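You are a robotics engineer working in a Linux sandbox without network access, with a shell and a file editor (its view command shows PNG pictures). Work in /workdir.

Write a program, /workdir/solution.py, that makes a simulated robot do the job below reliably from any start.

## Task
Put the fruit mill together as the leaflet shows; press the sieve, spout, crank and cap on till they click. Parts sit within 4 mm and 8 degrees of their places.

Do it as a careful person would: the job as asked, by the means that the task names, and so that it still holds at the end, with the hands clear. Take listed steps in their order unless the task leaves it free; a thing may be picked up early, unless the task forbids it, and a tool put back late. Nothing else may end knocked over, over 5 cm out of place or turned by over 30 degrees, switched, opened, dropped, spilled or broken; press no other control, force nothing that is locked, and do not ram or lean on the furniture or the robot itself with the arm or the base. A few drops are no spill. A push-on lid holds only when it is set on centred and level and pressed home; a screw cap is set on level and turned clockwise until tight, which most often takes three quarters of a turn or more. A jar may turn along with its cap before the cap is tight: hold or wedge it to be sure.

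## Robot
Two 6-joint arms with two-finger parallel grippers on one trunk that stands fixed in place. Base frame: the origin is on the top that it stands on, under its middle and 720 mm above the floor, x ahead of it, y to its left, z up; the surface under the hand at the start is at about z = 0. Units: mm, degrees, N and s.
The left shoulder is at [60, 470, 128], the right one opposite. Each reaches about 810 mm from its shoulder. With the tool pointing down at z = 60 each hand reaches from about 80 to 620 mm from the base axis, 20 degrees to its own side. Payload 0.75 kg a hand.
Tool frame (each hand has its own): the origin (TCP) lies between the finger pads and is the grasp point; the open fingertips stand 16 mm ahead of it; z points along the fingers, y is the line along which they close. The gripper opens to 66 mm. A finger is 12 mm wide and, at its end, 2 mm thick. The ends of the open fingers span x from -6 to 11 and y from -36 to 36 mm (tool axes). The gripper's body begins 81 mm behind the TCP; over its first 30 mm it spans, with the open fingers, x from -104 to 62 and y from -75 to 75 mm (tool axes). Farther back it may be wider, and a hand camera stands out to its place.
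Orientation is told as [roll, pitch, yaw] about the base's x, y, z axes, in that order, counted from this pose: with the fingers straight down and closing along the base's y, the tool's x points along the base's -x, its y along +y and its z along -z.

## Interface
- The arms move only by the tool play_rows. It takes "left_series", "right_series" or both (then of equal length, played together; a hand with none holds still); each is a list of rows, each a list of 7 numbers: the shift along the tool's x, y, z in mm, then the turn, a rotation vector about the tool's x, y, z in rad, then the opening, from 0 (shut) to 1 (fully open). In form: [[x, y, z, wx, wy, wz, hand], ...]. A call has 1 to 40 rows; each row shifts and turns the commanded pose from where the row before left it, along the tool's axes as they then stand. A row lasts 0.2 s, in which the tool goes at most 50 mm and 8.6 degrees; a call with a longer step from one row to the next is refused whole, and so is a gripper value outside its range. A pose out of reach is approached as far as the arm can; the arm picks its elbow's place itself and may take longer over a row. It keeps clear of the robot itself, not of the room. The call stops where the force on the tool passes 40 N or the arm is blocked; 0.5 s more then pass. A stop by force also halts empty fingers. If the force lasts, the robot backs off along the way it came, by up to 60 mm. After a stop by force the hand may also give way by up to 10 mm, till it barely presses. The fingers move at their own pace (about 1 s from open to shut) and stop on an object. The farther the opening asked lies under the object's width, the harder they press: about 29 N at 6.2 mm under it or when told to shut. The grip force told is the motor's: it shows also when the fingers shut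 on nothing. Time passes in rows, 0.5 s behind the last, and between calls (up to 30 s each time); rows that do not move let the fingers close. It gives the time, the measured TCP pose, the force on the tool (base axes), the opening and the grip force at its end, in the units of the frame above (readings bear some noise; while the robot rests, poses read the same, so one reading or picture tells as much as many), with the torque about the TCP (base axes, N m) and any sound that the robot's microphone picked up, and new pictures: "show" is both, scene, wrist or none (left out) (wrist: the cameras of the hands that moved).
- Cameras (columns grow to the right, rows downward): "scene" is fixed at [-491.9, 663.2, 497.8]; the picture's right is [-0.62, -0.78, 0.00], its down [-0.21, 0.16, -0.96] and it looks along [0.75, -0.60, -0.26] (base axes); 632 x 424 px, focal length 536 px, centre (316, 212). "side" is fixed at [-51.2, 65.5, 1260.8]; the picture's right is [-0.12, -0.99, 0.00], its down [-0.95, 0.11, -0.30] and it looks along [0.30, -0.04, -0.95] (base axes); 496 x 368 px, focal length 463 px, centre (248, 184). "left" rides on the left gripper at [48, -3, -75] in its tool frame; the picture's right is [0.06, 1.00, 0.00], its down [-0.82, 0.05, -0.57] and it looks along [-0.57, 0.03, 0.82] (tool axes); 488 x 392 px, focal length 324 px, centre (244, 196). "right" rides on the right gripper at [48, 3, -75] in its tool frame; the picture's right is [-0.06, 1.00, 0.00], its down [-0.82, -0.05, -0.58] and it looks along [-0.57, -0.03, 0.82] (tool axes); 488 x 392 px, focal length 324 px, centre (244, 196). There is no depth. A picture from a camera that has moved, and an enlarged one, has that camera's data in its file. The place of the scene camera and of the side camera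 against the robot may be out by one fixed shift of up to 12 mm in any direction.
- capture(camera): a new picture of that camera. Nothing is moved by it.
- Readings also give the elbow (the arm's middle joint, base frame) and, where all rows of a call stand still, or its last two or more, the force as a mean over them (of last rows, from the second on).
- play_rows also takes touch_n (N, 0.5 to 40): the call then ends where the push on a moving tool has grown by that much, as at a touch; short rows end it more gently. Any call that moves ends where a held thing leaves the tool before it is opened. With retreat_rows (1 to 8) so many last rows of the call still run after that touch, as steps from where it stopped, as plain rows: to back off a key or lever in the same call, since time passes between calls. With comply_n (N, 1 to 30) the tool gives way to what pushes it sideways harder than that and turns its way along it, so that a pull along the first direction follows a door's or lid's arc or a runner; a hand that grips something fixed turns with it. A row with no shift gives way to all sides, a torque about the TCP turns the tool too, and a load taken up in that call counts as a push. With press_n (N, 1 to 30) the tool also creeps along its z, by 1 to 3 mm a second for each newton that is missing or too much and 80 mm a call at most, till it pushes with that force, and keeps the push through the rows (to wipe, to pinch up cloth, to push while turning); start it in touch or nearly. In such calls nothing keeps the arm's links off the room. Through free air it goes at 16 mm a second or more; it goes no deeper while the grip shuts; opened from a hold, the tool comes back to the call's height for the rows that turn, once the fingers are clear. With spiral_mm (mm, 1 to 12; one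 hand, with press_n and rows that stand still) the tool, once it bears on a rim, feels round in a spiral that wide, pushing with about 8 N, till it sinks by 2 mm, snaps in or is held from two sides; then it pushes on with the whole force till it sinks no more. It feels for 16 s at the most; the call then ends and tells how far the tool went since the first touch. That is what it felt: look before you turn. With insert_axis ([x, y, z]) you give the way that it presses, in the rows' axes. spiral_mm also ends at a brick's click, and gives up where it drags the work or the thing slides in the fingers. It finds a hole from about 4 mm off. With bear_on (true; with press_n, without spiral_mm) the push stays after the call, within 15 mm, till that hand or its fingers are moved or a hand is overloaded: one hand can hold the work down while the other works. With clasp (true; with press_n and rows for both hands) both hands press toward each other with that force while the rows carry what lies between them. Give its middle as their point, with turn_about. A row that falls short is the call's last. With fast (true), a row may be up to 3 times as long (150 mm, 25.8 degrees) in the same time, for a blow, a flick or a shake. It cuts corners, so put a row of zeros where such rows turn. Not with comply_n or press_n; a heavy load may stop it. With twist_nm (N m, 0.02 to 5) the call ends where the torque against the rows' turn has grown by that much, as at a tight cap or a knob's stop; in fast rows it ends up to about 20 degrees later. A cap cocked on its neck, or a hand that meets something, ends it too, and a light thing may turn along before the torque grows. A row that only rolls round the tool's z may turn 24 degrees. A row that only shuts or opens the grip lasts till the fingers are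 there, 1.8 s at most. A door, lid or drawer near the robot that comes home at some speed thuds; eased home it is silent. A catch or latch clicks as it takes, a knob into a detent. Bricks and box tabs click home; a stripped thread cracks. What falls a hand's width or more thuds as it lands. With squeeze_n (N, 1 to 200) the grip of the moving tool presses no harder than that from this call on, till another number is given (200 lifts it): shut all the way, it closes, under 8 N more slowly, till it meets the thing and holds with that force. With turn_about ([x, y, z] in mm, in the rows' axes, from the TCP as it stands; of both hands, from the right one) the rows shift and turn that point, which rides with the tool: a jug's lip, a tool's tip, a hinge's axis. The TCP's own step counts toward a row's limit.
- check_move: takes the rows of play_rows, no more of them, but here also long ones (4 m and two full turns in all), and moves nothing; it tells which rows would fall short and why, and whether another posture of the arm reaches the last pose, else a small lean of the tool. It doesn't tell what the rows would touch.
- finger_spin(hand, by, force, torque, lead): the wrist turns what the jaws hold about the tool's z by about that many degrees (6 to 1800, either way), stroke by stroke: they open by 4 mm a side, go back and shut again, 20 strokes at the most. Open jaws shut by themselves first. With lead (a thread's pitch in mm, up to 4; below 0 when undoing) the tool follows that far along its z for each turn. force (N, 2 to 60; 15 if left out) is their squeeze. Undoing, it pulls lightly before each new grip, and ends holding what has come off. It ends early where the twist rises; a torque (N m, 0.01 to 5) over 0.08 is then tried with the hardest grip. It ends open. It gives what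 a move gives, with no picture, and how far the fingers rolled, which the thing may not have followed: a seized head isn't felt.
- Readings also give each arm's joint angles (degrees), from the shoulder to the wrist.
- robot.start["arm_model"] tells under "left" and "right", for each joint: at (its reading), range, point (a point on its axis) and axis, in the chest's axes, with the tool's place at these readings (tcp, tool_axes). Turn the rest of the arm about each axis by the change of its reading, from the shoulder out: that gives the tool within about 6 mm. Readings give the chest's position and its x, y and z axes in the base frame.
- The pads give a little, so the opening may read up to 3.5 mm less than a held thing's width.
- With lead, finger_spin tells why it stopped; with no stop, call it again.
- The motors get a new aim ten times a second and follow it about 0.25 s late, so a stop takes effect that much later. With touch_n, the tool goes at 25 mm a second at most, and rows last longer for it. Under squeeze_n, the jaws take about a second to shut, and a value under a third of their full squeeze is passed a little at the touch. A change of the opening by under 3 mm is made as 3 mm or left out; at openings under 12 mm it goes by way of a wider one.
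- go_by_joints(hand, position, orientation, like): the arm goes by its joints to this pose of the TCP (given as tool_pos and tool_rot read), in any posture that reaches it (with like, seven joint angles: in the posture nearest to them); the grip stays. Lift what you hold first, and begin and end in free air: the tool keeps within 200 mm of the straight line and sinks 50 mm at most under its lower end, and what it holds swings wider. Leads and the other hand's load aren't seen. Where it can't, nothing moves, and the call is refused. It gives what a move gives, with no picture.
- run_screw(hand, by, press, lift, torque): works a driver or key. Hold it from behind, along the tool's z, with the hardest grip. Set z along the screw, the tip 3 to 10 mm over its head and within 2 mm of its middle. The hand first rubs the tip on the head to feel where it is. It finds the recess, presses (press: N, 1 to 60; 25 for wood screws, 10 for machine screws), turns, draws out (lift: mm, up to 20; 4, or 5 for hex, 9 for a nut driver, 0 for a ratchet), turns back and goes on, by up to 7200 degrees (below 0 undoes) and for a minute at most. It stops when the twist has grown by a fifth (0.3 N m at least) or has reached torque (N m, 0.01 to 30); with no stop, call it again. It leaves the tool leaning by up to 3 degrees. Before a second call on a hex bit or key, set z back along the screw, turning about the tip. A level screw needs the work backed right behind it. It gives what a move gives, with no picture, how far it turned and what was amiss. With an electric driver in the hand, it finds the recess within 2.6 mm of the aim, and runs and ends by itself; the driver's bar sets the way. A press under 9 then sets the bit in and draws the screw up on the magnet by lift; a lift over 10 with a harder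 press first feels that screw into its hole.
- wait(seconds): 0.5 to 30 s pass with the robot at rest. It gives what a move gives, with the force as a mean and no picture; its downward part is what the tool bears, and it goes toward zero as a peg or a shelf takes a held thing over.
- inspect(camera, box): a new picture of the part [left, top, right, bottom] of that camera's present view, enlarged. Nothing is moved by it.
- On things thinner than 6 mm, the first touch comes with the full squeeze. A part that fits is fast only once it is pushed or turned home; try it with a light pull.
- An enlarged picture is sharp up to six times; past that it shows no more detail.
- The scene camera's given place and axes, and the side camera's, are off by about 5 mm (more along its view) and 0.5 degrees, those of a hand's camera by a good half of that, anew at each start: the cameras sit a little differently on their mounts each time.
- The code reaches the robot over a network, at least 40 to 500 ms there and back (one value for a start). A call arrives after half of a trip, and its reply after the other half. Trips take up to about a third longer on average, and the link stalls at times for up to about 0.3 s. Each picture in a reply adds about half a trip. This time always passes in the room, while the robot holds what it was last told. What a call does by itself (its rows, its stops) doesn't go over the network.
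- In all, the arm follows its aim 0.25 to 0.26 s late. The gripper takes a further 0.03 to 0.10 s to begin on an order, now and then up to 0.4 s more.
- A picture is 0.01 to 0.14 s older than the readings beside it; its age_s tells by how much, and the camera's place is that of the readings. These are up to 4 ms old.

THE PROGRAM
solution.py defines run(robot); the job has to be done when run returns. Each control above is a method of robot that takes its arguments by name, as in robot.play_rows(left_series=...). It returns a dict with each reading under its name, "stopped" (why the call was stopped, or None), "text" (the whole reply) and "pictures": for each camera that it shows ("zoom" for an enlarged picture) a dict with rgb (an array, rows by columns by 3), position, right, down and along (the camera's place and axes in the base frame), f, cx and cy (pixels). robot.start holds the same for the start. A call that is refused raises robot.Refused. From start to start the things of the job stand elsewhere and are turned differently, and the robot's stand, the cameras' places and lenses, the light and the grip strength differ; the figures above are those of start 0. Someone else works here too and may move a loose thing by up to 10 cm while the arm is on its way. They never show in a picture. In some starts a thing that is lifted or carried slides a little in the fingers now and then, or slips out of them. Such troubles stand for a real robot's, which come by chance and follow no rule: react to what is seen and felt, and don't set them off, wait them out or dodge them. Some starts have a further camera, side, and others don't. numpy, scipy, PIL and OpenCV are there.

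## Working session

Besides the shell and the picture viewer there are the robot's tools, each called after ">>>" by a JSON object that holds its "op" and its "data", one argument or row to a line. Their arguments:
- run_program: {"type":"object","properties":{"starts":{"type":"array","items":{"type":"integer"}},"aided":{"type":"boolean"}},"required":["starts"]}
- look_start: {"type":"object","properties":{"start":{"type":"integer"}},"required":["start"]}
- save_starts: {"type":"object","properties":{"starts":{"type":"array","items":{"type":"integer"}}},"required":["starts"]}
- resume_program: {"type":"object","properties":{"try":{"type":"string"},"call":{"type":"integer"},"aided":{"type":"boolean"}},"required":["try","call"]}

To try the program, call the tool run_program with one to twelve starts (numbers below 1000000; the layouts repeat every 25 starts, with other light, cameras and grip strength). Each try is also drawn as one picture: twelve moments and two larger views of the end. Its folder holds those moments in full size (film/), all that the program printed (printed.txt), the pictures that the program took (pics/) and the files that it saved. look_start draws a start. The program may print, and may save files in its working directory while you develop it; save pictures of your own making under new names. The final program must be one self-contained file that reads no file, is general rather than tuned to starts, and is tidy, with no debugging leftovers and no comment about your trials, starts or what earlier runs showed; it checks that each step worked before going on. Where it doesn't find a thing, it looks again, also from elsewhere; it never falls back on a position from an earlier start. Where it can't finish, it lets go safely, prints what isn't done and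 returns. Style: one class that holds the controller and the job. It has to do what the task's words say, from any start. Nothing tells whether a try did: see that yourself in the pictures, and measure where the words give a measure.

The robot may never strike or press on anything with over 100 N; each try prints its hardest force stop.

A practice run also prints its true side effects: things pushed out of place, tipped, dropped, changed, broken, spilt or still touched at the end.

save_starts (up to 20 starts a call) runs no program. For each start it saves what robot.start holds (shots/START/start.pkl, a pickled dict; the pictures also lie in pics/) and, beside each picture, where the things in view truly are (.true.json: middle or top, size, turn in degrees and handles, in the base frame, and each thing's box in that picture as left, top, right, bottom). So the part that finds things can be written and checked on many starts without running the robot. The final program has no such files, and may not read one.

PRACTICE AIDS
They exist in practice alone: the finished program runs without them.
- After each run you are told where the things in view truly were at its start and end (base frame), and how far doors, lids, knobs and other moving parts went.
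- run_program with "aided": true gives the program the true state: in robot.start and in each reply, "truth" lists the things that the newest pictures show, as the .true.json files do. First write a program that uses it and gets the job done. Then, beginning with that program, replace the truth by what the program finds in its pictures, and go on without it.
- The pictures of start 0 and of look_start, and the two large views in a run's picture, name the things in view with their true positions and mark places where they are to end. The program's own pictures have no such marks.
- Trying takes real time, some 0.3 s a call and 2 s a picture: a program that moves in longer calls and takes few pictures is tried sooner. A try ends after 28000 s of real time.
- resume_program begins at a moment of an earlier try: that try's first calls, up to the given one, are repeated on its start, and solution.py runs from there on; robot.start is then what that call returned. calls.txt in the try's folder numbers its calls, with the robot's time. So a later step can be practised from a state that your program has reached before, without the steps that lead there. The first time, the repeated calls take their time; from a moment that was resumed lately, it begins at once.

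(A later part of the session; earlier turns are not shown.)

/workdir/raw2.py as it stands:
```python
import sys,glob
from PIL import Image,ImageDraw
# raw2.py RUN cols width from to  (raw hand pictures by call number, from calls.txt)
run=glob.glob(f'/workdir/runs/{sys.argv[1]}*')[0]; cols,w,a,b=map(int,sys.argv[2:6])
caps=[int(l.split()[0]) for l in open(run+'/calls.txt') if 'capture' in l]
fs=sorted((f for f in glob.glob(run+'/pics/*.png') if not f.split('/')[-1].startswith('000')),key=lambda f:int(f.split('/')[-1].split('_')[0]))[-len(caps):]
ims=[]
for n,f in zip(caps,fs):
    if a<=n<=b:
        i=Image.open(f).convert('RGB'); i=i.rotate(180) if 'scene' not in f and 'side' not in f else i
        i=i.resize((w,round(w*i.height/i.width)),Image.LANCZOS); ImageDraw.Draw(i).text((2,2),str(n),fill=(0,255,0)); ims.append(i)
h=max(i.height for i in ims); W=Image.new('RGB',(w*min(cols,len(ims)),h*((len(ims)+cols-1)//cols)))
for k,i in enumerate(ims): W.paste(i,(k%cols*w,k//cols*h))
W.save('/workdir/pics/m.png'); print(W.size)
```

>>> {"op": "run_program", "data": {
  "starts": [312,313,314,315,316,317]
}}

```text
start 312: the program ran to its end; ended at 952 s after 416 calls; force stops 0; side effects: none; picture: runs/089_start312/film.png
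truly, at the start (base frame, mm): pulp bowl middle [393.0, -213.0, 24.0], turned -27.0 degrees; peel cup middle [186.0, -151.0, 26.0], turned -83.0 degrees; auger middle [93.0, 63.0, 40.0], turned -94.0 degrees; mill seal middle [261.0, 142.0, 40.0], turned -11.0 degrees; brass collar middle [248.0, 87.0, 40.0], turned -122.0 degrees; hopper middle [450.0, -463.0, 31.0], turned -143.0 degrees; pusher middle [15.0, -269.0, 49.0], turned -125.0 degrees; cone sieve middle [172.0, 116.0, 40.0], turned 90.0 degrees; peel spout middle [175.0, 15.0, 40.0], turned 90.0 degrees; crank middle [302.0, 15.0, 41.0], turned 2.0 degrees; crank cap middle [327.0, 99.0, 40.0], turned 95.0 degrees; drying rack middle [221.0, 66.0, 17.0], turned -88.0 degrees; spindle middle [285.0, 257.0, 65.0], turned -90.0 degrees; wing nut middle [365.0, 254.0, 19.0], turned -90.0 degrees; wing nut middle [200.0, 254.0, 19.0], turned -90.0 degrees; hopper holder middle [315.0, -441.0, 11.0], turned -78.0 degrees
truly, at the end (base frame, mm): pulp bowl middle [305.0, -216.0, 32.0], turned 49.0 degrees; peel cup middle [305.0, -293.0, 34.0], turned 37.0 degrees; auger middle [305.0, -156.0, 104.0], turned -180.0 degrees; mill seal middle [305.0, -167.0, 104.0], turned 0.0 degrees; brass collar middle [305.0, -94.0, 104.0], turned -180.0 degrees; hopper middle [305.0, -135.0, 168.0], turned -153.0 degrees; pusher middle [305.0, -134.0, 186.0], turned -175.0 degrees; cone sieve middle [305.0, -214.0, 105.0], turned 0.0 degrees; peel spout middle [305.0, -264.0, 105.0], turned 2.0 degrees; crank middle [304.0, -56.0, 72.0], turned -5.0 degrees; crank cap middle [305.0, -63.0, 104.0], turned -179.0 degrees; hopper holder middle [315.0, -441.0, 11.0], turned -78.0 degrees; spindle middle [285.0, 257.0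, 65.0], turned -90.0 degrees; press handle middle [365.0, 362.0, 17.0], turned -90.0 degrees; parts board middle [317.0, 322.0, 20.0], turned -90.0 degrees; cross beam middle [440.0, 322.0, 31.0], turned -90.0 degrees
the right arm was stopped: stopped in row 4 (right hand): the held thing left the tool; the commanded pose is now the measured one
the bowl is not in the fingers
The mill is put together.

start 313: the program ran to its end; ended at 1099 s after 453 calls; force stops 0; side effects: none; picture: runs/089_start313/film.png
truly, at the start (base frame, mm): pulp bowl middle [127.0, -192.0, 24.0], turned -80.0 degrees; peel cup middle [210.0, -341.0, 26.0], turned -30.0 degrees; auger middle [177.0, 84.0, 40.0], turned -100.0 degrees; mill seal middle [352.0, 147.0, 40.0], turned -17.0 degrees; brass collar middle [333.0, 93.0, 40.0], turned -128.0 degrees; hopper middle [396.0, -346.0, 37.0], turned 89.0 degrees; pusher middle [438.0, -116.0, 49.0], turned -65.0 degrees; cone sieve middle [260.0, 129.0, 40.0], turned 85.0 degrees; peel spout middle [254.0, 28.0, 40.0], turned 84.0 degrees; crank middle [381.0, 15.0, 41.0], turned -4.0 degrees; crank cap middle [414.0, 97.0, 40.0], turned 90.0 degrees; spindle middle [285.0, 257.0, 65.0], turned -90.0 degrees; drying rack middle [305.0, 75.0, 17.0], turned -94.0 degrees; wing nut middle [365.0, 254.0, 19.0], turned -90.0 degrees; wing nut middle [200.0, 254.0, 19.0], turned -90.0 degrees; leaflet middle [584.0, -160.0, 133.0], turned -90.0 degrees
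truly, at the end (base frame, mm): pulp bowl middle [306.0, -216.0, 32.0], turned 108.0 degrees; peel cup middle [306.0, -292.0, 34.0], turned 49.0 degrees; auger middle [305.0, -156.0, 104.0], turned -180.0 degrees; mill seal middle [305.0, -167.0, 104.0], turned -180.0 degrees; brass collar middle [305.0, -94.0, 104.0], turned 180.0 degrees; hopper middle [305.0, -136.0, 168.0], turned 166.0 degrees; pusher middle [306.0, -136.0, 186.0], turned -175.0 degrees; cone sieve middle [305.0, -214.0, 105.0], turned 1.0 degrees; peel spout middle [305.0, -264.0, 105.0], turned 2.0 degrees; crank middle [305.0, -56.0, 72.0], turned -167.0 degrees; crank cap middle [305.0, -63.0, 104.0], turned -180.0 degrees; spindle middle [285.0, 257.0, 65.0], turned -90.0 degrees; drain disc middle [280.0, 372.0, 13.0], turned -90.0 degrees; hopper holder middle [375.0, -455.0, 11.0], turned -90.0 degrees; press handle middle [365.0, 362.0, 17.0], turned -90.0 degrees; washer middle [195.0, 382.0, 19.0], turned -90.0 degrees
The mill is put together.

start 314: the program ran to its end; ended at 1142 s after 503 calls; force stops 0; side effects: none; picture: runs/089_start314/film.png
truly, at the start (base frame, mm): pulp bowl middle [414.0, -315.0, 24.0], turned 94.0 degrees; peel cup middle [213.0, -438.0, 26.0], turned 21.0 degrees; auger middle [136.0, -5.0, 40.0], turned -72.0 degrees; mill seal middle [261.0, 131.0, 40.0], turned 11.0 degrees; brass collar middle [270.0, 75.0, 40.0], turned -100.0 degrees; hopper middle [219.0, -347.0, 31.0], turned -62.0 degrees; pusher middle [543.0, -403.0, 49.0], turned 23.0 degrees; cone sieve middle [189.0, 73.0, 40.0], turned 113.0 degrees; peel spout middle [230.0, -19.0, 40.0], turned 112.0 degrees; crank middle [348.0, 29.0, 41.0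], turned 24.0 degrees; crank cap middle [339.0, 117.0, 40.0], turned 118.0 degrees; drying rack middle [253.0, 46.0, 17.0], turned -66.0 degrees; spindle middle [285.0, 257.0, 65.0], turned -90.0 degrees; wing nut middle [365.0, 254.0, 19.0], turned -90.0 degrees; wing nut middle [200.0, 254.0, 19.0], turned -90.0 degrees; leaflet middle [574.0, -144.0, 133.0], turned -90.0 degrees
truly, at the end (base frame, mm): pulp bowl middle [303.0, -216.0, 32.0], turned 147.0 degrees; peel cup middle [304.0, -293.0, 34.0], turned 100.0 degrees; auger middle [305.0, -156.0, 104.0], turned -180.0 degrees; mill seal middle [305.0, -167.0, 104.0], turned 0.0 degrees; brass collar middle [305.0, -94.0, 104.0], turned -180.0 degrees; hopper middle [305.0, -136.0, 168.0], turned -172.0 degrees; pusher middle [304.0, -136.0, 186.0], turned 7.0 degrees; cone sieve middle [305.0, -214.0, 105.0], turned 0.0 degrees; peel spout middle [305.0, -264.0, 105.0], turned 131.0 degrees; crank middle [303.0, -56.0, 72.0], turned -2.0 degrees; crank cap middle [305.0, -63.0, 104.0], turned -174.0 degrees; spindle middle [285.0, 257.0, 65.0], turned -90.0 degrees; drain disc middle [280.0, 372.0, 13.0], turned -90.0 degrees; press handle middle [365.0, 362.0, 17.0], turned -90.0 degrees; hopper holder middle [375.0, -455.0, 11.0], turned -90.0 degrees; washer middle [195.0, 382.0, 19.0], turned -90.0 degrees
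The mill is put together.

start 315: the program ran to its end; ended at 1098 s after 474 calls; force stops 0; side effects: none; picture: runs/089_start315/film.png
truly, at the start (base frame, mm): pulp bowl middle [113.0, -228.0, 24.0], turned -69.0 degrees; peel cup middle [168.0, -103.0, 26.0], turned -48.0 degrees; auger middle [236.0, 101.0, 40.0], turned -96.0 degrees; mill seal middle [406.0, 176.0, 40.0], turned -13.0 degrees; brass collar middle [391.0, 121.0, 40.0], turned -124.0 degrees; hopper middle [305.0, -310.0, 45.0], turned 135.0 degrees; pusher middle [487.0, -203.0, 16.0], turned 100.0 degrees; cone sieve middle [316.0, 151.0, 40.0], turned 89.0 degrees; peel spout middle [317.0, 50.0, 40.0], turned 88.0 degrees; crank middle [444.0, 47.0, 41.0], turned 0.0 degrees; crank cap middle [471.0, 131.0, 40.0], turned 94.0 degrees; spindle middle [335.0, 257.0, 65.0], turned -90.0 degrees; drying rack middle [364.0, 100.0, 17.0], turned -90.0 degrees; wing nut middle [250.0, 254.0, 19.0], turned -90.0 degrees; wing nut middle [415.0, 254.0, 19.0], turned -90.0 degrees; washer middle [245.0, 317.0, 19.0], turned -90.0 degrees
truly, at the end (base frame, mm): pulp bowl middle [357.0, -216.0, 32.0], turned -51.0 degrees; peel cup middle [356.0, -292.0, 34.0], turned 81.0 degrees; auger middle [355.0, -156.0, 104.0], turned -180.0 degrees; mill seal middle [355.0, -167.0, 104.0], turned -180.0 degrees; brass collar middle [355.0, -94.0, 104.0], turned -180.0 degrees; hopper middle [355.0, -135.0, 168.0], turned -132.0 degrees; pusher middle [355.0, -134.0, 186.0], turned -170.0 degrees; cone sieve middle [355.0, -214.0, 105.0], turned 180.0 degrees; peel spout middle [355.0, -264.0, 105.0], turned 151.0 degrees; crank middle [354.0, -56.0, 72.0], turned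 -3.0 degrees; crank cap middle [355.0, -63.0, 104.0], turned -179.0 degrees; washer middle [245.0, 382.0, 19.0], turned -90.0 degrees; spindle middle [335.0, 257.0, 65.0], turned -90.0 degrees; drain disc middle [330.0, 372.0, 13.0], turned -90.0 degrees; press handle middle [415.0, 362.0, 17.0], turned -90.0 degrees; hopper holder middle [425.0, -455.0, 11.0], turned -90.0 degrees
the bowl is not where it was seen
The mill is put together.

start 316: the program ran to its end; ended at 1027 s after 455 calls; force stops 0; side effects: none; picture: runs/089_start316/film.png
truly, at the start (base frame, mm): pulp bowl middle [226.0, -429.0, 24.0], turned -86.0 degrees; peel cup middle [201.0, -155.0, 26.0], turned 80.0 degrees; auger middle [143.0, 42.0, 40.0], turned -96.0 degrees; mill seal middle [313.0, 115.0, 40.0], turned -13.0 degrees; brass collar middle [298.0, 60.0, 40.0], turned -125.0 degrees; hopper middle [404.0, -344.0, 45.0], turned 170.0 degrees; pusher middle [124.0, -306.0, 49.0], turned -179.0 degrees; cone sieve middle [223.0, 91.0, 40.0], turned 88.0 degrees; peel spout middle [222.0, -10.0, 40.0], turned 88.0 degrees; crank middle [350.0, -15.0, 41.0], turned -1.0 degrees; crank cap middle [378.0, 69.0, 40.0], turned 93.0 degrees; washer middle [245.0, 332.0, 19.0], turned -90.0 degrees; drain disc middle [330.0, 322.0, 13.0], turned -90.0 degrees; spindle middle [335.0, 207.0, 65.0], turned -90.0 degrees; press handle middle [415.0, 312.0, 17.0], turned -90.0 degrees; press basket middle [295.0, 687.0, 38.0], turned -90.0 degrees
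truly, at the end (base frame, mm): pulp bowl middle [353.0, -266.0, 32.0], turned -2.0 degrees; peel cup middle [354.0, -342.0, 34.0], turned -160.0 degrees; auger middle [355.0, -206.0, 104.0], turned -180.0 degrees; mill seal middle [355.0, -217.0, 104.0], turned 1.0 degrees; brass collar middle [355.0, -144.0, 104.0], turned 180.0 degrees; hopper middle [354.0, -186.0, 168.0], turned 114.0 degrees; pusher middle [354.0, -186.0, 186.0], turned 41.0 degrees; cone sieve middle [355.0, -264.0, 105.0], turned 0.0 degrees; peel spout middle [355.0, -314.0, 105.0], turned 4.0 degrees; crank middle [356.0, -106.0, 72.0], turned -175.0 degrees; crank cap middle [355.0, -113.0, 104.0], turned 0.0 degrees; washer middle [245.0, 332.0, 19.0], turned -90.0 degrees; drain disc middle [330.0, 322.0, 13.0], turned -90.0 degrees; hopper holder middle [425.0, -505.0, 11.0], turned -90.0 degrees; spindle middle [335.0, 207.0, 65.0], turned -90.0 degrees; press handle middle [415.0, 312.0, 17.0], turned -90.0 degrees
the bowl is not where it was seen
The mill is put together.

start 317: the program ran to its end; ended at 1127 s after 468 calls; force stops 0; side effects: none; picture: runs/089_start317/film.png
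truly, at the start (base frame, mm): pulp bowl middle [130.0, -162.0, 24.0], turned -88.0 degrees; peel cup middle [429.0, -174.0, 26.0], turned -80.0 degrees; auger middle [131.0, 75.0, 40.0], turned -94.0 degrees; mill seal middle [299.0, 155.0, 40.0], turned -11.0 degrees; brass collar middle [286.0, 100.0, 40.0], turned -122.0 degrees; hopper middle [139.0, -325.0, 37.0], turned 135.0 degrees; pusher middle [430.0, -365.0, 49.0], turned -12.0 degrees; cone sieve middle [210.0, 128.0, 40.0], turned 90.0 degrees; peel spout middle [213.0, 27.0, 40.0], turned 90.0 degrees; crank middle [341.0, 27.0, 41.0], turned 2.0 degrees; crank cap middle [365.0, 112.0, 40.0], turned 96.0 degrees; leaflet middle [583.0, 552.0, 133.0], turned -90.0 degrees; press handle middle [365.0, 362.0, 17.0], turned -90.0 degrees; cross beam middle [440.0, 322.0, 31.0], turned -90.0 degrees; drain disc middle [280.0, 372.0, 13.0], turned -90.0 degrees; spindle middle [285.0, 257.0, 65.0], turned -90.0 degrees
truly, at the end (base frame, mm): pulp bowl middle [306.0, -215.0, 32.0], turned -72.0 degrees; peel cup middle [307.0, -292.0, 34.0], turned 40.0 degrees; auger middle [305.0, -156.0, 104.0], turned -180.0 degrees; mill seal middle [305.0, -167.0, 104.0], turned 91.0 degrees; brass collar middle [305.0, -94.0, 104.0], turned -180.0 degrees; hopper middle [305.0, -135.0, 168.0], turned 104.0 degrees; pusher middle [304.0, -134.0, 186.0], turned -134.0 degrees; cone sieve middle [305.0, -214.0, 105.0], turned 0.0 degrees; peel spout middle [305.0, -264.0, 105.0], turned 165.0 degrees; crank middle [304.0, -56.0, 72.0], turned -3.0 degrees; crank cap middle [305.0, -63.0, 104.0], turned -179.0 degrees; spindle middle [285.0, 257.0, 65.0], turned -90.0 degrees; drain disc middle [280.0, 372.0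, 13.0], turned -90.0 degrees; hopper holder middle [375.0, -455.0, 11.0], turned -90.0 degrees; press handle middle [365.0, 362.0, 17.0], turned -90.0 degrees; washer middle [195.0, 382.0, 19.0], turned -90.0 degrees
The mill is put together.
```

>>> {"op": "run_program", "data": {
  "starts": [318,319,320,321,322,323]
}}

```text
start 318: the program ran to its end; ended at 1117 s after 464 calls; force stops 0; side effects: none; picture: runs/090_start318/film.png
truly, at the start (base frame, mm): pulp bowl middle [151.0, -276.0, 24.0], turned -126.0 degrees; peel cup middle [270.0, -323.0, 26.0], turned 46.0 degrees; auger middle [180.0, -59.0, 40.0], turned -94.0 degrees; mill seal middle [348.0, 20.0, 40.0], turned -11.0 degrees; brass collar middle [334.0, -35.0, 40.0], turned -122.0 degrees; hopper middle [230.0, -578.0, 37.0], turned 61.0 degrees; pusher middle [346.0, -449.0, 57.0], turned 131.0 degrees; cone sieve middle [258.0, -6.0, 40.0], turned 90.0 degrees; peel spout middle [262.0, -107.0, 40.0], turned 90.0 degrees; crank middle [389.0, -107.0, 41.0], turned 2.0 degrees; crank cap middle [414.0, -23.0, 40.0], turned 95.0 degrees; press basket middle [295.0, 587.0, 38.0], turned -90.0 degrees; juice pan middle [441.0, 602.0, 12.0], turned -90.0 degrees; leaflet middle [634.0, 402.0, 133.0], turned -90.0 degrees; hopper holder middle [425.0, -605.0, 11.0], turned -90.0 degrees; leaflet middle [588.0, -306.0, 133.0], turned -88.0 degrees
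truly, at the end (base frame, mm): pulp bowl middle [353.0, -365.0, 32.0], turned 67.0 degrees; peel cup middle [354.0, -443.0, 34.0], turned -94.0 degrees; auger middle [355.0, -306.0, 104.0], turned -180.0 degrees; mill seal middle [355.0, -317.0, 104.0], turned 0.0 degrees; brass collar middle [355.0, -244.0, 104.0], turned 180.0 degrees; hopper middle [356.0, -287.0, 168.0], turned 26.0 degrees; pusher middle [357.0, -287.0, 186.0], turned 128.0 degrees; cone sieve middle [355.0, -364.0, 105.0], turned 2.0 degrees; peel spout middle [355.0, -414.0, 105.0], turned 124.0 degrees; crank middle [353.0, -206.0, 72.0], turned -2.0 degrees; crank cap middle [355.0, -213.0, 104.0], turned -170.0 degrees; press basket middle [295.0, 587.0, 38.0], turned -90.0 degrees; hopper holder middle [425.0, -605.0, 11.0], turned -90.0 degrees; juice beaker middle [250.0, 677.0, 21.0], turned -90.0 degrees; juice pan middle [441.0, 602.0, 12.0], turned -90.0 degrees; washer middle [245.0, 232.0, 19.0], turned -90.0 degrees
The mill is put together.

start 319: the program ran to its end; ended at 1139 s after 481 calls; force stops 0; side effects: none; picture: runs/090_start319/film.png
truly, at the start (base frame, mm): pulp bowl middle [228.0, -455.0, 24.0], turned 174.0 degrees; peel cup middle [212.0, -168.0, 26.0], turned 162.0 degrees; auger middle [202.0, 12.0, 40.0], turned -98.0 degrees; mill seal middle [375.0, 79.0, 40.0], turned -15.0 degrees; brass collar middle [358.0, 24.0, 40.0], turned -127.0 degrees; hopper middle [451.0, -407.0, 31.0], turned -131.0 degrees; pusher middle [341.0, -265.0, 57.0], turned -13.0 degrees; cone sieve middle [284.0, 59.0, 40.0], turned 86.0 degrees; peel spout middle [280.0, -42.0, 40.0], turned 86.0 degrees; crank middle [407.0, -52.0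, 41.0], turned -3.0 degrees; crank cap middle [438.0, 31.0, 40.0], turned 91.0 degrees; leaflet middle [634.0, 502.0, 133.0], turned -90.0 degrees; press handle middle [415.0, 312.0, 17.0], turned -90.0 degrees; drain disc middle [330.0, 322.0, 13.0], turned -90.0 degrees; spindle middle [335.0, 207.0, 65.0], turned -90.0 degrees; washer middle [245.0, 332.0, 19.0], turned -90.0 degrees
truly, at the end (base frame, mm): pulp bowl middle [354.0, -265.0, 32.0], turned 26.0 degrees; peel cup middle [354.0, -342.0, 34.0], turned 92.0 degrees; auger middle [355.0, -206.0, 104.0], turned -180.0 degrees; mill seal middle [355.0, -217.0, 104.0], turned 171.0 degrees; brass collar middle [355.0, -144.0, 104.0], turned -180.0 degrees; hopper middle [355.0, -187.0, 168.0], turned -133.0 degrees; pusher middle [355.0, -188.0, 186.0], turned -163.0 degrees; cone sieve middle [355.0, -264.0, 105.0], turned 177.0 degrees; peel spout middle [355.0, -314.0, 105.0], turned 166.0 degrees; crank middle [354.0, -106.0, 72.0], turned -5.0 degrees; crank cap middle [355.0, -113.0, 104.0], turned -1.0 degrees; washer middle [245.0, 332.0, 19.0], turned -90.0 degrees; hopper holder middle [428.0, -514.0, 11.0], turned -87.0 degrees; drain disc middle [330.0, 322.0, 13.0], turned -90.0 degrees; spindle middle [335.0, 207.0, 65.0], turned -90.0 degrees; press basket middle [295.0, 687.0, 38.0], turned -90.0 degrees
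The mill is put together.

start 320: the program ran to its end; ended at 970 s after 438 calls; force stops 0; side effects: none; picture: runs/090_start320/film.png
truly, at the start (base frame, mm): pulp bowl middle [159.0, -222.0, 24.0], turned -130.0 degrees; peel cup middle [397.0, -213.0, 26.0], turned 11.0 degrees; auger middle [175.0, 96.0, 40.0], turned -105.0 degrees; mill seal middle [355.0, 141.0, 40.0], turned -22.0 degrees; brass collar middle [331.0, 89.0, 40.0], turned -134.0 degrees; hopper middle [493.0, -452.0, 37.0], turned 124.0 degrees; pusher middle [136.0, -322.0, 49.0], turned -18.0 degrees; cone sieve middle [262.0, 132.0, 40.0], turned 79.0 degrees; peel spout middle [245.0, 32.0, 40.0], turned 79.0 degrees; crank middle [370.0, 7.0, 41.0], turned -10.0 degrees; crank cap middle [411.0, 85.0, 40.0], turned 84.0 degrees; drying rack middle [300.0, 74.0, 17.0], turned -100.0 degrees; spindle middle [285.0, 257.0, 65.0], turned -90.0 degrees; wing nut middle [365.0, 254.0, 19.0], turned -90.0 degrees; wing nut middle [200.0, 254.0, 19.0], turned -90.0 degrees; leaflet middle [584.0, -160.0, 133.0], turned -90.0 degrees
truly, at the end (base frame, mm): pulp bowl middle [304.0, -215.0, 32.0], turned 125.0 degrees; peel cup middle [304.0, -293.0, 34.0], turned 108.0 degrees; auger middle [305.0, -156.0, 104.0], turned 180.0 degrees; mill seal middle [305.0, -167.0, 104.0], turned 0.0 degrees; brass collar middle [305.0, -94.0, 104.0], turned -180.0 degrees; hopper middle [305.0, -137.0, 168.0], turned -89.0 degrees; pusher middle [306.0, -137.0, 186.0], turned 141.0 degrees; cone sieve middle [305.0, -214.0, 105.0], turned 2.0 degrees; peel spout middle [305.0, -264.0, 105.0], turned 1.0 degrees; crank middle [305.0, -56.0, 72.0], turned -4.0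 degrees; crank cap middle [305.0, -63.0, 104.0], turned -1.0 degrees; spindle middle [285.0, 257.0, 65.0], turned -90.0 degrees; drain disc middle [280.0, 372.0, 13.0], turned -90.0 degrees; hopper holder middle [375.0, -455.0, 11.0], turned -90.0 degrees; press handle middle [365.0, 362.0, 17.0], turned -90.0 degrees; washer middle [195.0, 382.0, 19.0], turned -90.0 degrees
the cup is not where it was seen
The mill is put together.

start 321: the program ran to its end; ended at 1041 s after 433 calls; force stops 0; side effects: none; picture: runs/090_start321/film.png
truly, at the start (base frame, mm): pulp bowl middle [222.0, -405.0, 24.0], turned -24.0 degrees; peel cup middle [219.0, -216.0, 26.0], turned -94.0 degrees; auger middle [199.0, 31.0, 40.0], turned -92.0 degrees; mill seal middle [364.0, 116.0, 40.0], turned -9.0 degrees; brass collar middle [352.0, 60.0, 40.0], turned -121.0 degrees; hopper middle [576.0, -560.0, 31.0], turned 167.0 degrees; pusher middle [453.0, -381.0, 49.0], turned -145.0 degrees; cone sieve middle [275.0, 86.0, 40.0], turned 92.0 degrees; peel spout middle [282.0, -15.0, 40.0], turned 92.0 degrees; crank middle [409.0, -11.0, 41.0], turned 4.0 degrees; crank cap middle [431.0, 75.0, 40.0], turned 97.0 degrees; leaflet middle [634.0, 502.0, 133.0], turned -90.0 degrees; press handle middle [415.0, 312.0, 17.0], turned -90.0 degrees; drain disc middle [330.0, 322.0, 13.0], turned -90.0 degrees; washer middle [245.0, 332.0, 19.0], turned -90.0 degrees; cross beam middle [490.0, 272.0, 31.0], turned -90.0 degrees
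truly, at the end (base frame, mm): pulp bowl middle [354.0, -267.0, 32.0], turned 66.0 degrees; peel cup middle [354.0, -341.0, 34.0], turned 16.0 degrees; auger middle [355.0, -206.0, 104.0], turned 180.0 degrees; mill seal middle [355.0, -217.0, 104.0], turned -35.0 degrees; brass collar middle [355.0, -144.0, 104.0], turned -180.0 degrees; hopper middle [355.0, -187.0, 168.0], turned -158.0 degrees; pusher middle [355.0, -187.0, 186.0], turned -155.0 degrees; cone sieve middle [355.0, -264.0, 105.0], turned 2.0 degrees; peel spout middle [355.0, -314.0, 105.0], turned 8.0 degrees; crank middle [353.0, -106.0, 72.0], turned -3.0 degrees; crank cap middle [355.0, -113.0, 104.0], turned -180.0 degrees; washer middle [245.0, 332.0, 19.0], turned -90.0 degrees; drain disc middle [330.0, 322.0, 13.0], turned -90.0 degrees; hopper holder middle [465.0, -480.0, 11.0], turned -89.0 degrees; spindle middle [335.0, 207.0, 65.0], turned -90.0 degrees; press handle middle [415.0, 312.0, 17.0], turned -90.0 degrees
The mill is put together.

start 322: the program ran to its end; ended at 1101 s after 427 calls; force stops 0; side effects: none; picture: runs/090_start322/film.png
truly, at the start (base frame, mm): pulp bowl middle [222.0, -335.0, 24.0], turned 18.0 degrees; peel cup middle [218.0, -223.0, 26.0], turned 132.0 degrees; auger middle [199.0, -57.0, 40.0], turned -91.0 degrees; mill seal middle [362.0, 30.0, 40.0], turned -8.0 degrees; brass collar middle [352.0, -26.0, 40.0], turned -120.0 degrees; hopper middle [412.0, -517.0, 45.0], turned 48.0 degrees; pusher middle [470.0, -374.0, 49.0], turned 23.0 degrees; cone sieve middle [275.0, -1.0, 40.0], turned 93.0 degrees; peel spout middle [283.0, -102.0, 40.0], turned 93.0 degrees; crank middle [410.0, -95.0, 41.0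], turned 5.0 degrees; crank cap middle [431.0, -9.0, 40.0], turned 98.0 degrees; press basket middle [295.0, 637.0, 38.0], turned -90.0 degrees; hopper holder middle [337.0, -537.0, 11.0], turned -80.0 degrees; drain disc middle [330.0, 272.0, 13.0], turned -90.0 degrees; press handle middle [415.0, 262.0, 17.0], turned -90.0 degrees; juice pan middle [441.0, 652.0, 12.0], turned -90.0 degrees
truly, at the end (base frame, mm): pulp bowl middle [355.0, -315.0, 32.0], turned 50.0 degrees; peel cup middle [356.0, -391.0, 34.0], turned -179.0 degrees; auger middle [355.0, -256.0, 104.0], turned -180.0 degrees; mill seal middle [355.0, -267.0, 104.0], turned -180.0 degrees; brass collar middle [355.0, -194.0, 104.0], turned -180.0 degrees; hopper middle [354.0, -236.0, 168.0], turned 4.0 degrees; pusher middle [353.0, -237.0, 186.0], turned -117.0 degrees; cone sieve middle [355.0, -314.0, 105.0], turned 110.0 degrees; peel spout middle [355.0, -364.0, 105.0], turned 176.0 degrees; crank middle [353.0, -156.0, 72.0], turned -4.0 degrees; crank cap middle [355.0, -163.0, 104.0], turned -168.0 degrees; press basket middle [295.0, 637.0, 38.0], turned -90.0 degrees; hopper holder middle [337.0, -537.0, 11.0], turned -80.0 degrees; drain disc middle [330.0, 272.0, 13.0], turned -90.0 degrees; press handle middle [415.0, 262.0, 17.0], turned -90.0 degrees; juice pan middle [441.0, 652.0, 12.0], turned -90.0 degrees
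The mill is put together.

start 323: the program ran to its end; ended at 1066 s after 460 calls; force stops 0; side effects: none; picture: runs/090_start323/film.png
truly, at the start (base frame, mm): pulp bowl middle [394.0, -444.0, 24.0], turned -105.0 degrees; peel cup middle [157.0, -269.0, 26.0], turned 115.0 degrees; auger middle [136.0, -71.0, 40.0], turned -88.0 degrees; mill seal middle [295.0, 25.0, 40.0], turned -5.0 degrees; brass collar middle [287.0, -31.0, 40.0], turned -117.0 degrees; hopper middle [569.0, -552.0, 37.0], turned -71.0 degrees; pusher middle [231.0, -368.0, 49.0], turned 16.0 degrees; cone sieve middle [209.0, -10.0, 40.0], turned 96.0 degrees; peel spout middle [222.0, -111.0, 40.0], turned 96.0 degrees; crank middle [349.0, -98.0, 41.0], turned 7.0 degrees; crank cap middle [365.0, -11.0, 40.0], turned 101.0 degrees; leaflet middle [584.0, 452.0, 133.0], turned -90.0 degrees; juice pan middle [391.0, 652.0, 12.0], turned -90.0 degrees; press handle middle [365.0, 262.0, 17.0], turned -90.0 degrees; press basket middle [245.0, 637.0, 38.0], turned -90.0 degrees; leaflet middle [570.0, -240.0, 133.0], turned -91.0 degrees
truly, at the end (base frame, mm): pulp bowl middle [306.0, -316.0, 32.0], turned 15.0 degrees; peel cup middle [305.0, -391.0, 34.0], turned -75.0 degrees; auger middle [305.0, -256.0, 104.0], turned -180.0 degrees; mill seal middle [305.0, -267.0, 104.0], turned -24.0 degrees; brass collar middle [305.0, -194.0, 104.0], turned -180.0 degrees; hopper middle [304.0, -237.0, 168.0], turned 90.0 degrees; pusher middle [304.0, -238.0, 186.0], turned -93.0 degrees; cone sieve middle [305.0, -314.0, 105.0], turned 176.0 degrees; peel spout middle [305.0, -364.0, 105.0], turned 15.0 degrees; crank middle [307.0, -156.0,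 72.0], turned -178.0 degrees; crank cap middle [305.0, -163.0, 104.0], turned -101.0 degrees; press basket middle [245.0, 637.0, 38.0], turned -90.0 degrees; hopper holder middle [375.0, -555.0, 11.0], turned -90.0 degrees; leaflet middle [584.0, 452.0, 133.0], turned -90.0 degrees; drain disc middle [280.0, 272.0, 13.0], turned -90.0 degrees; washer middle [195.0, 282.0, 19.0], turned -90.0 degrees
The mill is put together.
```

```bash
cd /workdir && awk 'NR>=42 && NR<=90 {printf "%s:%s:%s  ", $1,$2,substr($4,1,4)}' runs/089_start312/calls.txt; python3 raw2.py 089_start312 5 300 44 90; cmp solution.py final_089.py && cmp solution.py runs/090_start323/solution.py && echo final-in-place
```

```text
42:120.6:play  43:125.6:play  44:130.0:play  45:130.1:capt  46:133.9:play  47:136.7:play  48:139.3:play  49:139.4:capt  50:142.8:play  51:145.4:play  52:148.0:play  53:150.6:play  54:153.2:play  55:155.8:play  56:158.4:play  57:161.1:play  58:163.1:play  59:163.2:capt  60:166.4:play  61:166.5:capt  62:172.9:play  63:173.0:capt  64:177.1:play  65:179.8:play  66:181.4:play  67:183.2:play  68:183.3:capt  69:185.9:play  70:187.9:play  71:191.6:play  72:192.4:go_b  73:197.4:play  74:197.5:capt  75:202.1:play  76:202.2:capt  77:206.6:play  78:206.7:capt  79:209.3:play  80:218.0:play  81:218.1:capt  82:221.7:play  83:221.8:capt  84:225.1:play  85:227.8:play  86:230.4:play  87:233.1:play  88:235.7:play  89:238.3:play  90:240.9:play  (1500, 723)
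final-in-place
```

View /workdir/pics/m.png

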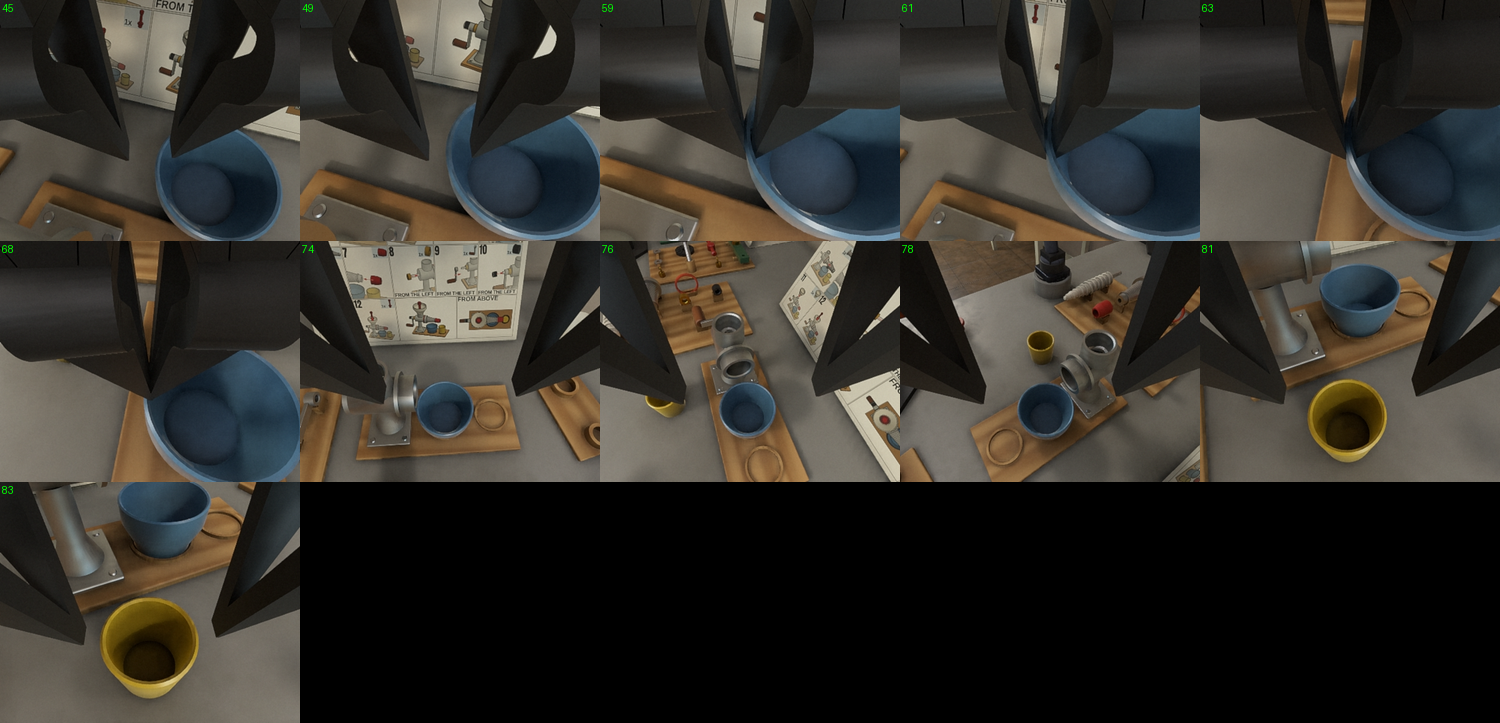

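View /workdir/runs/089_start312/film.png

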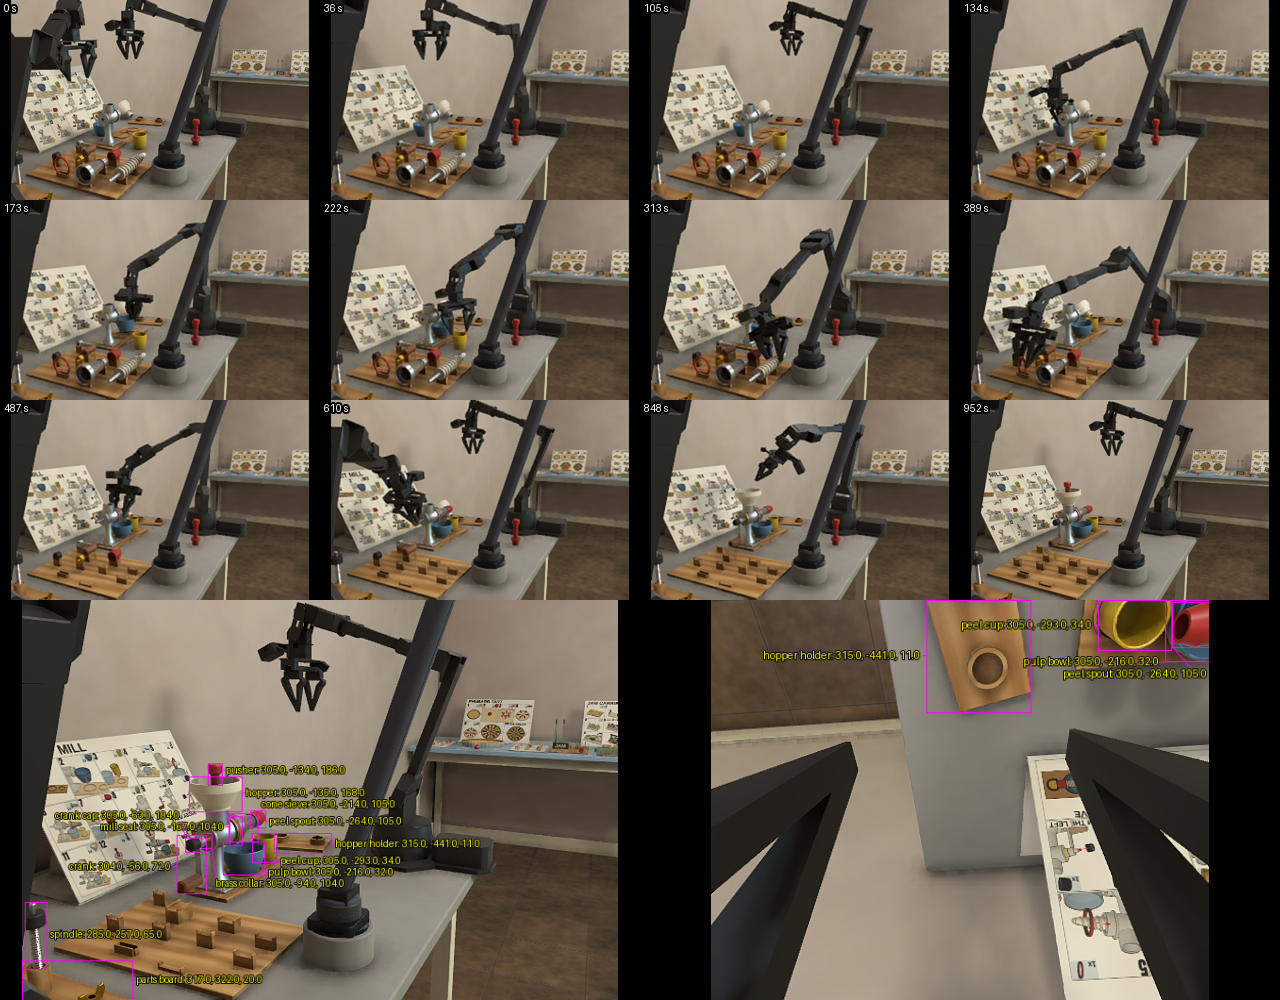

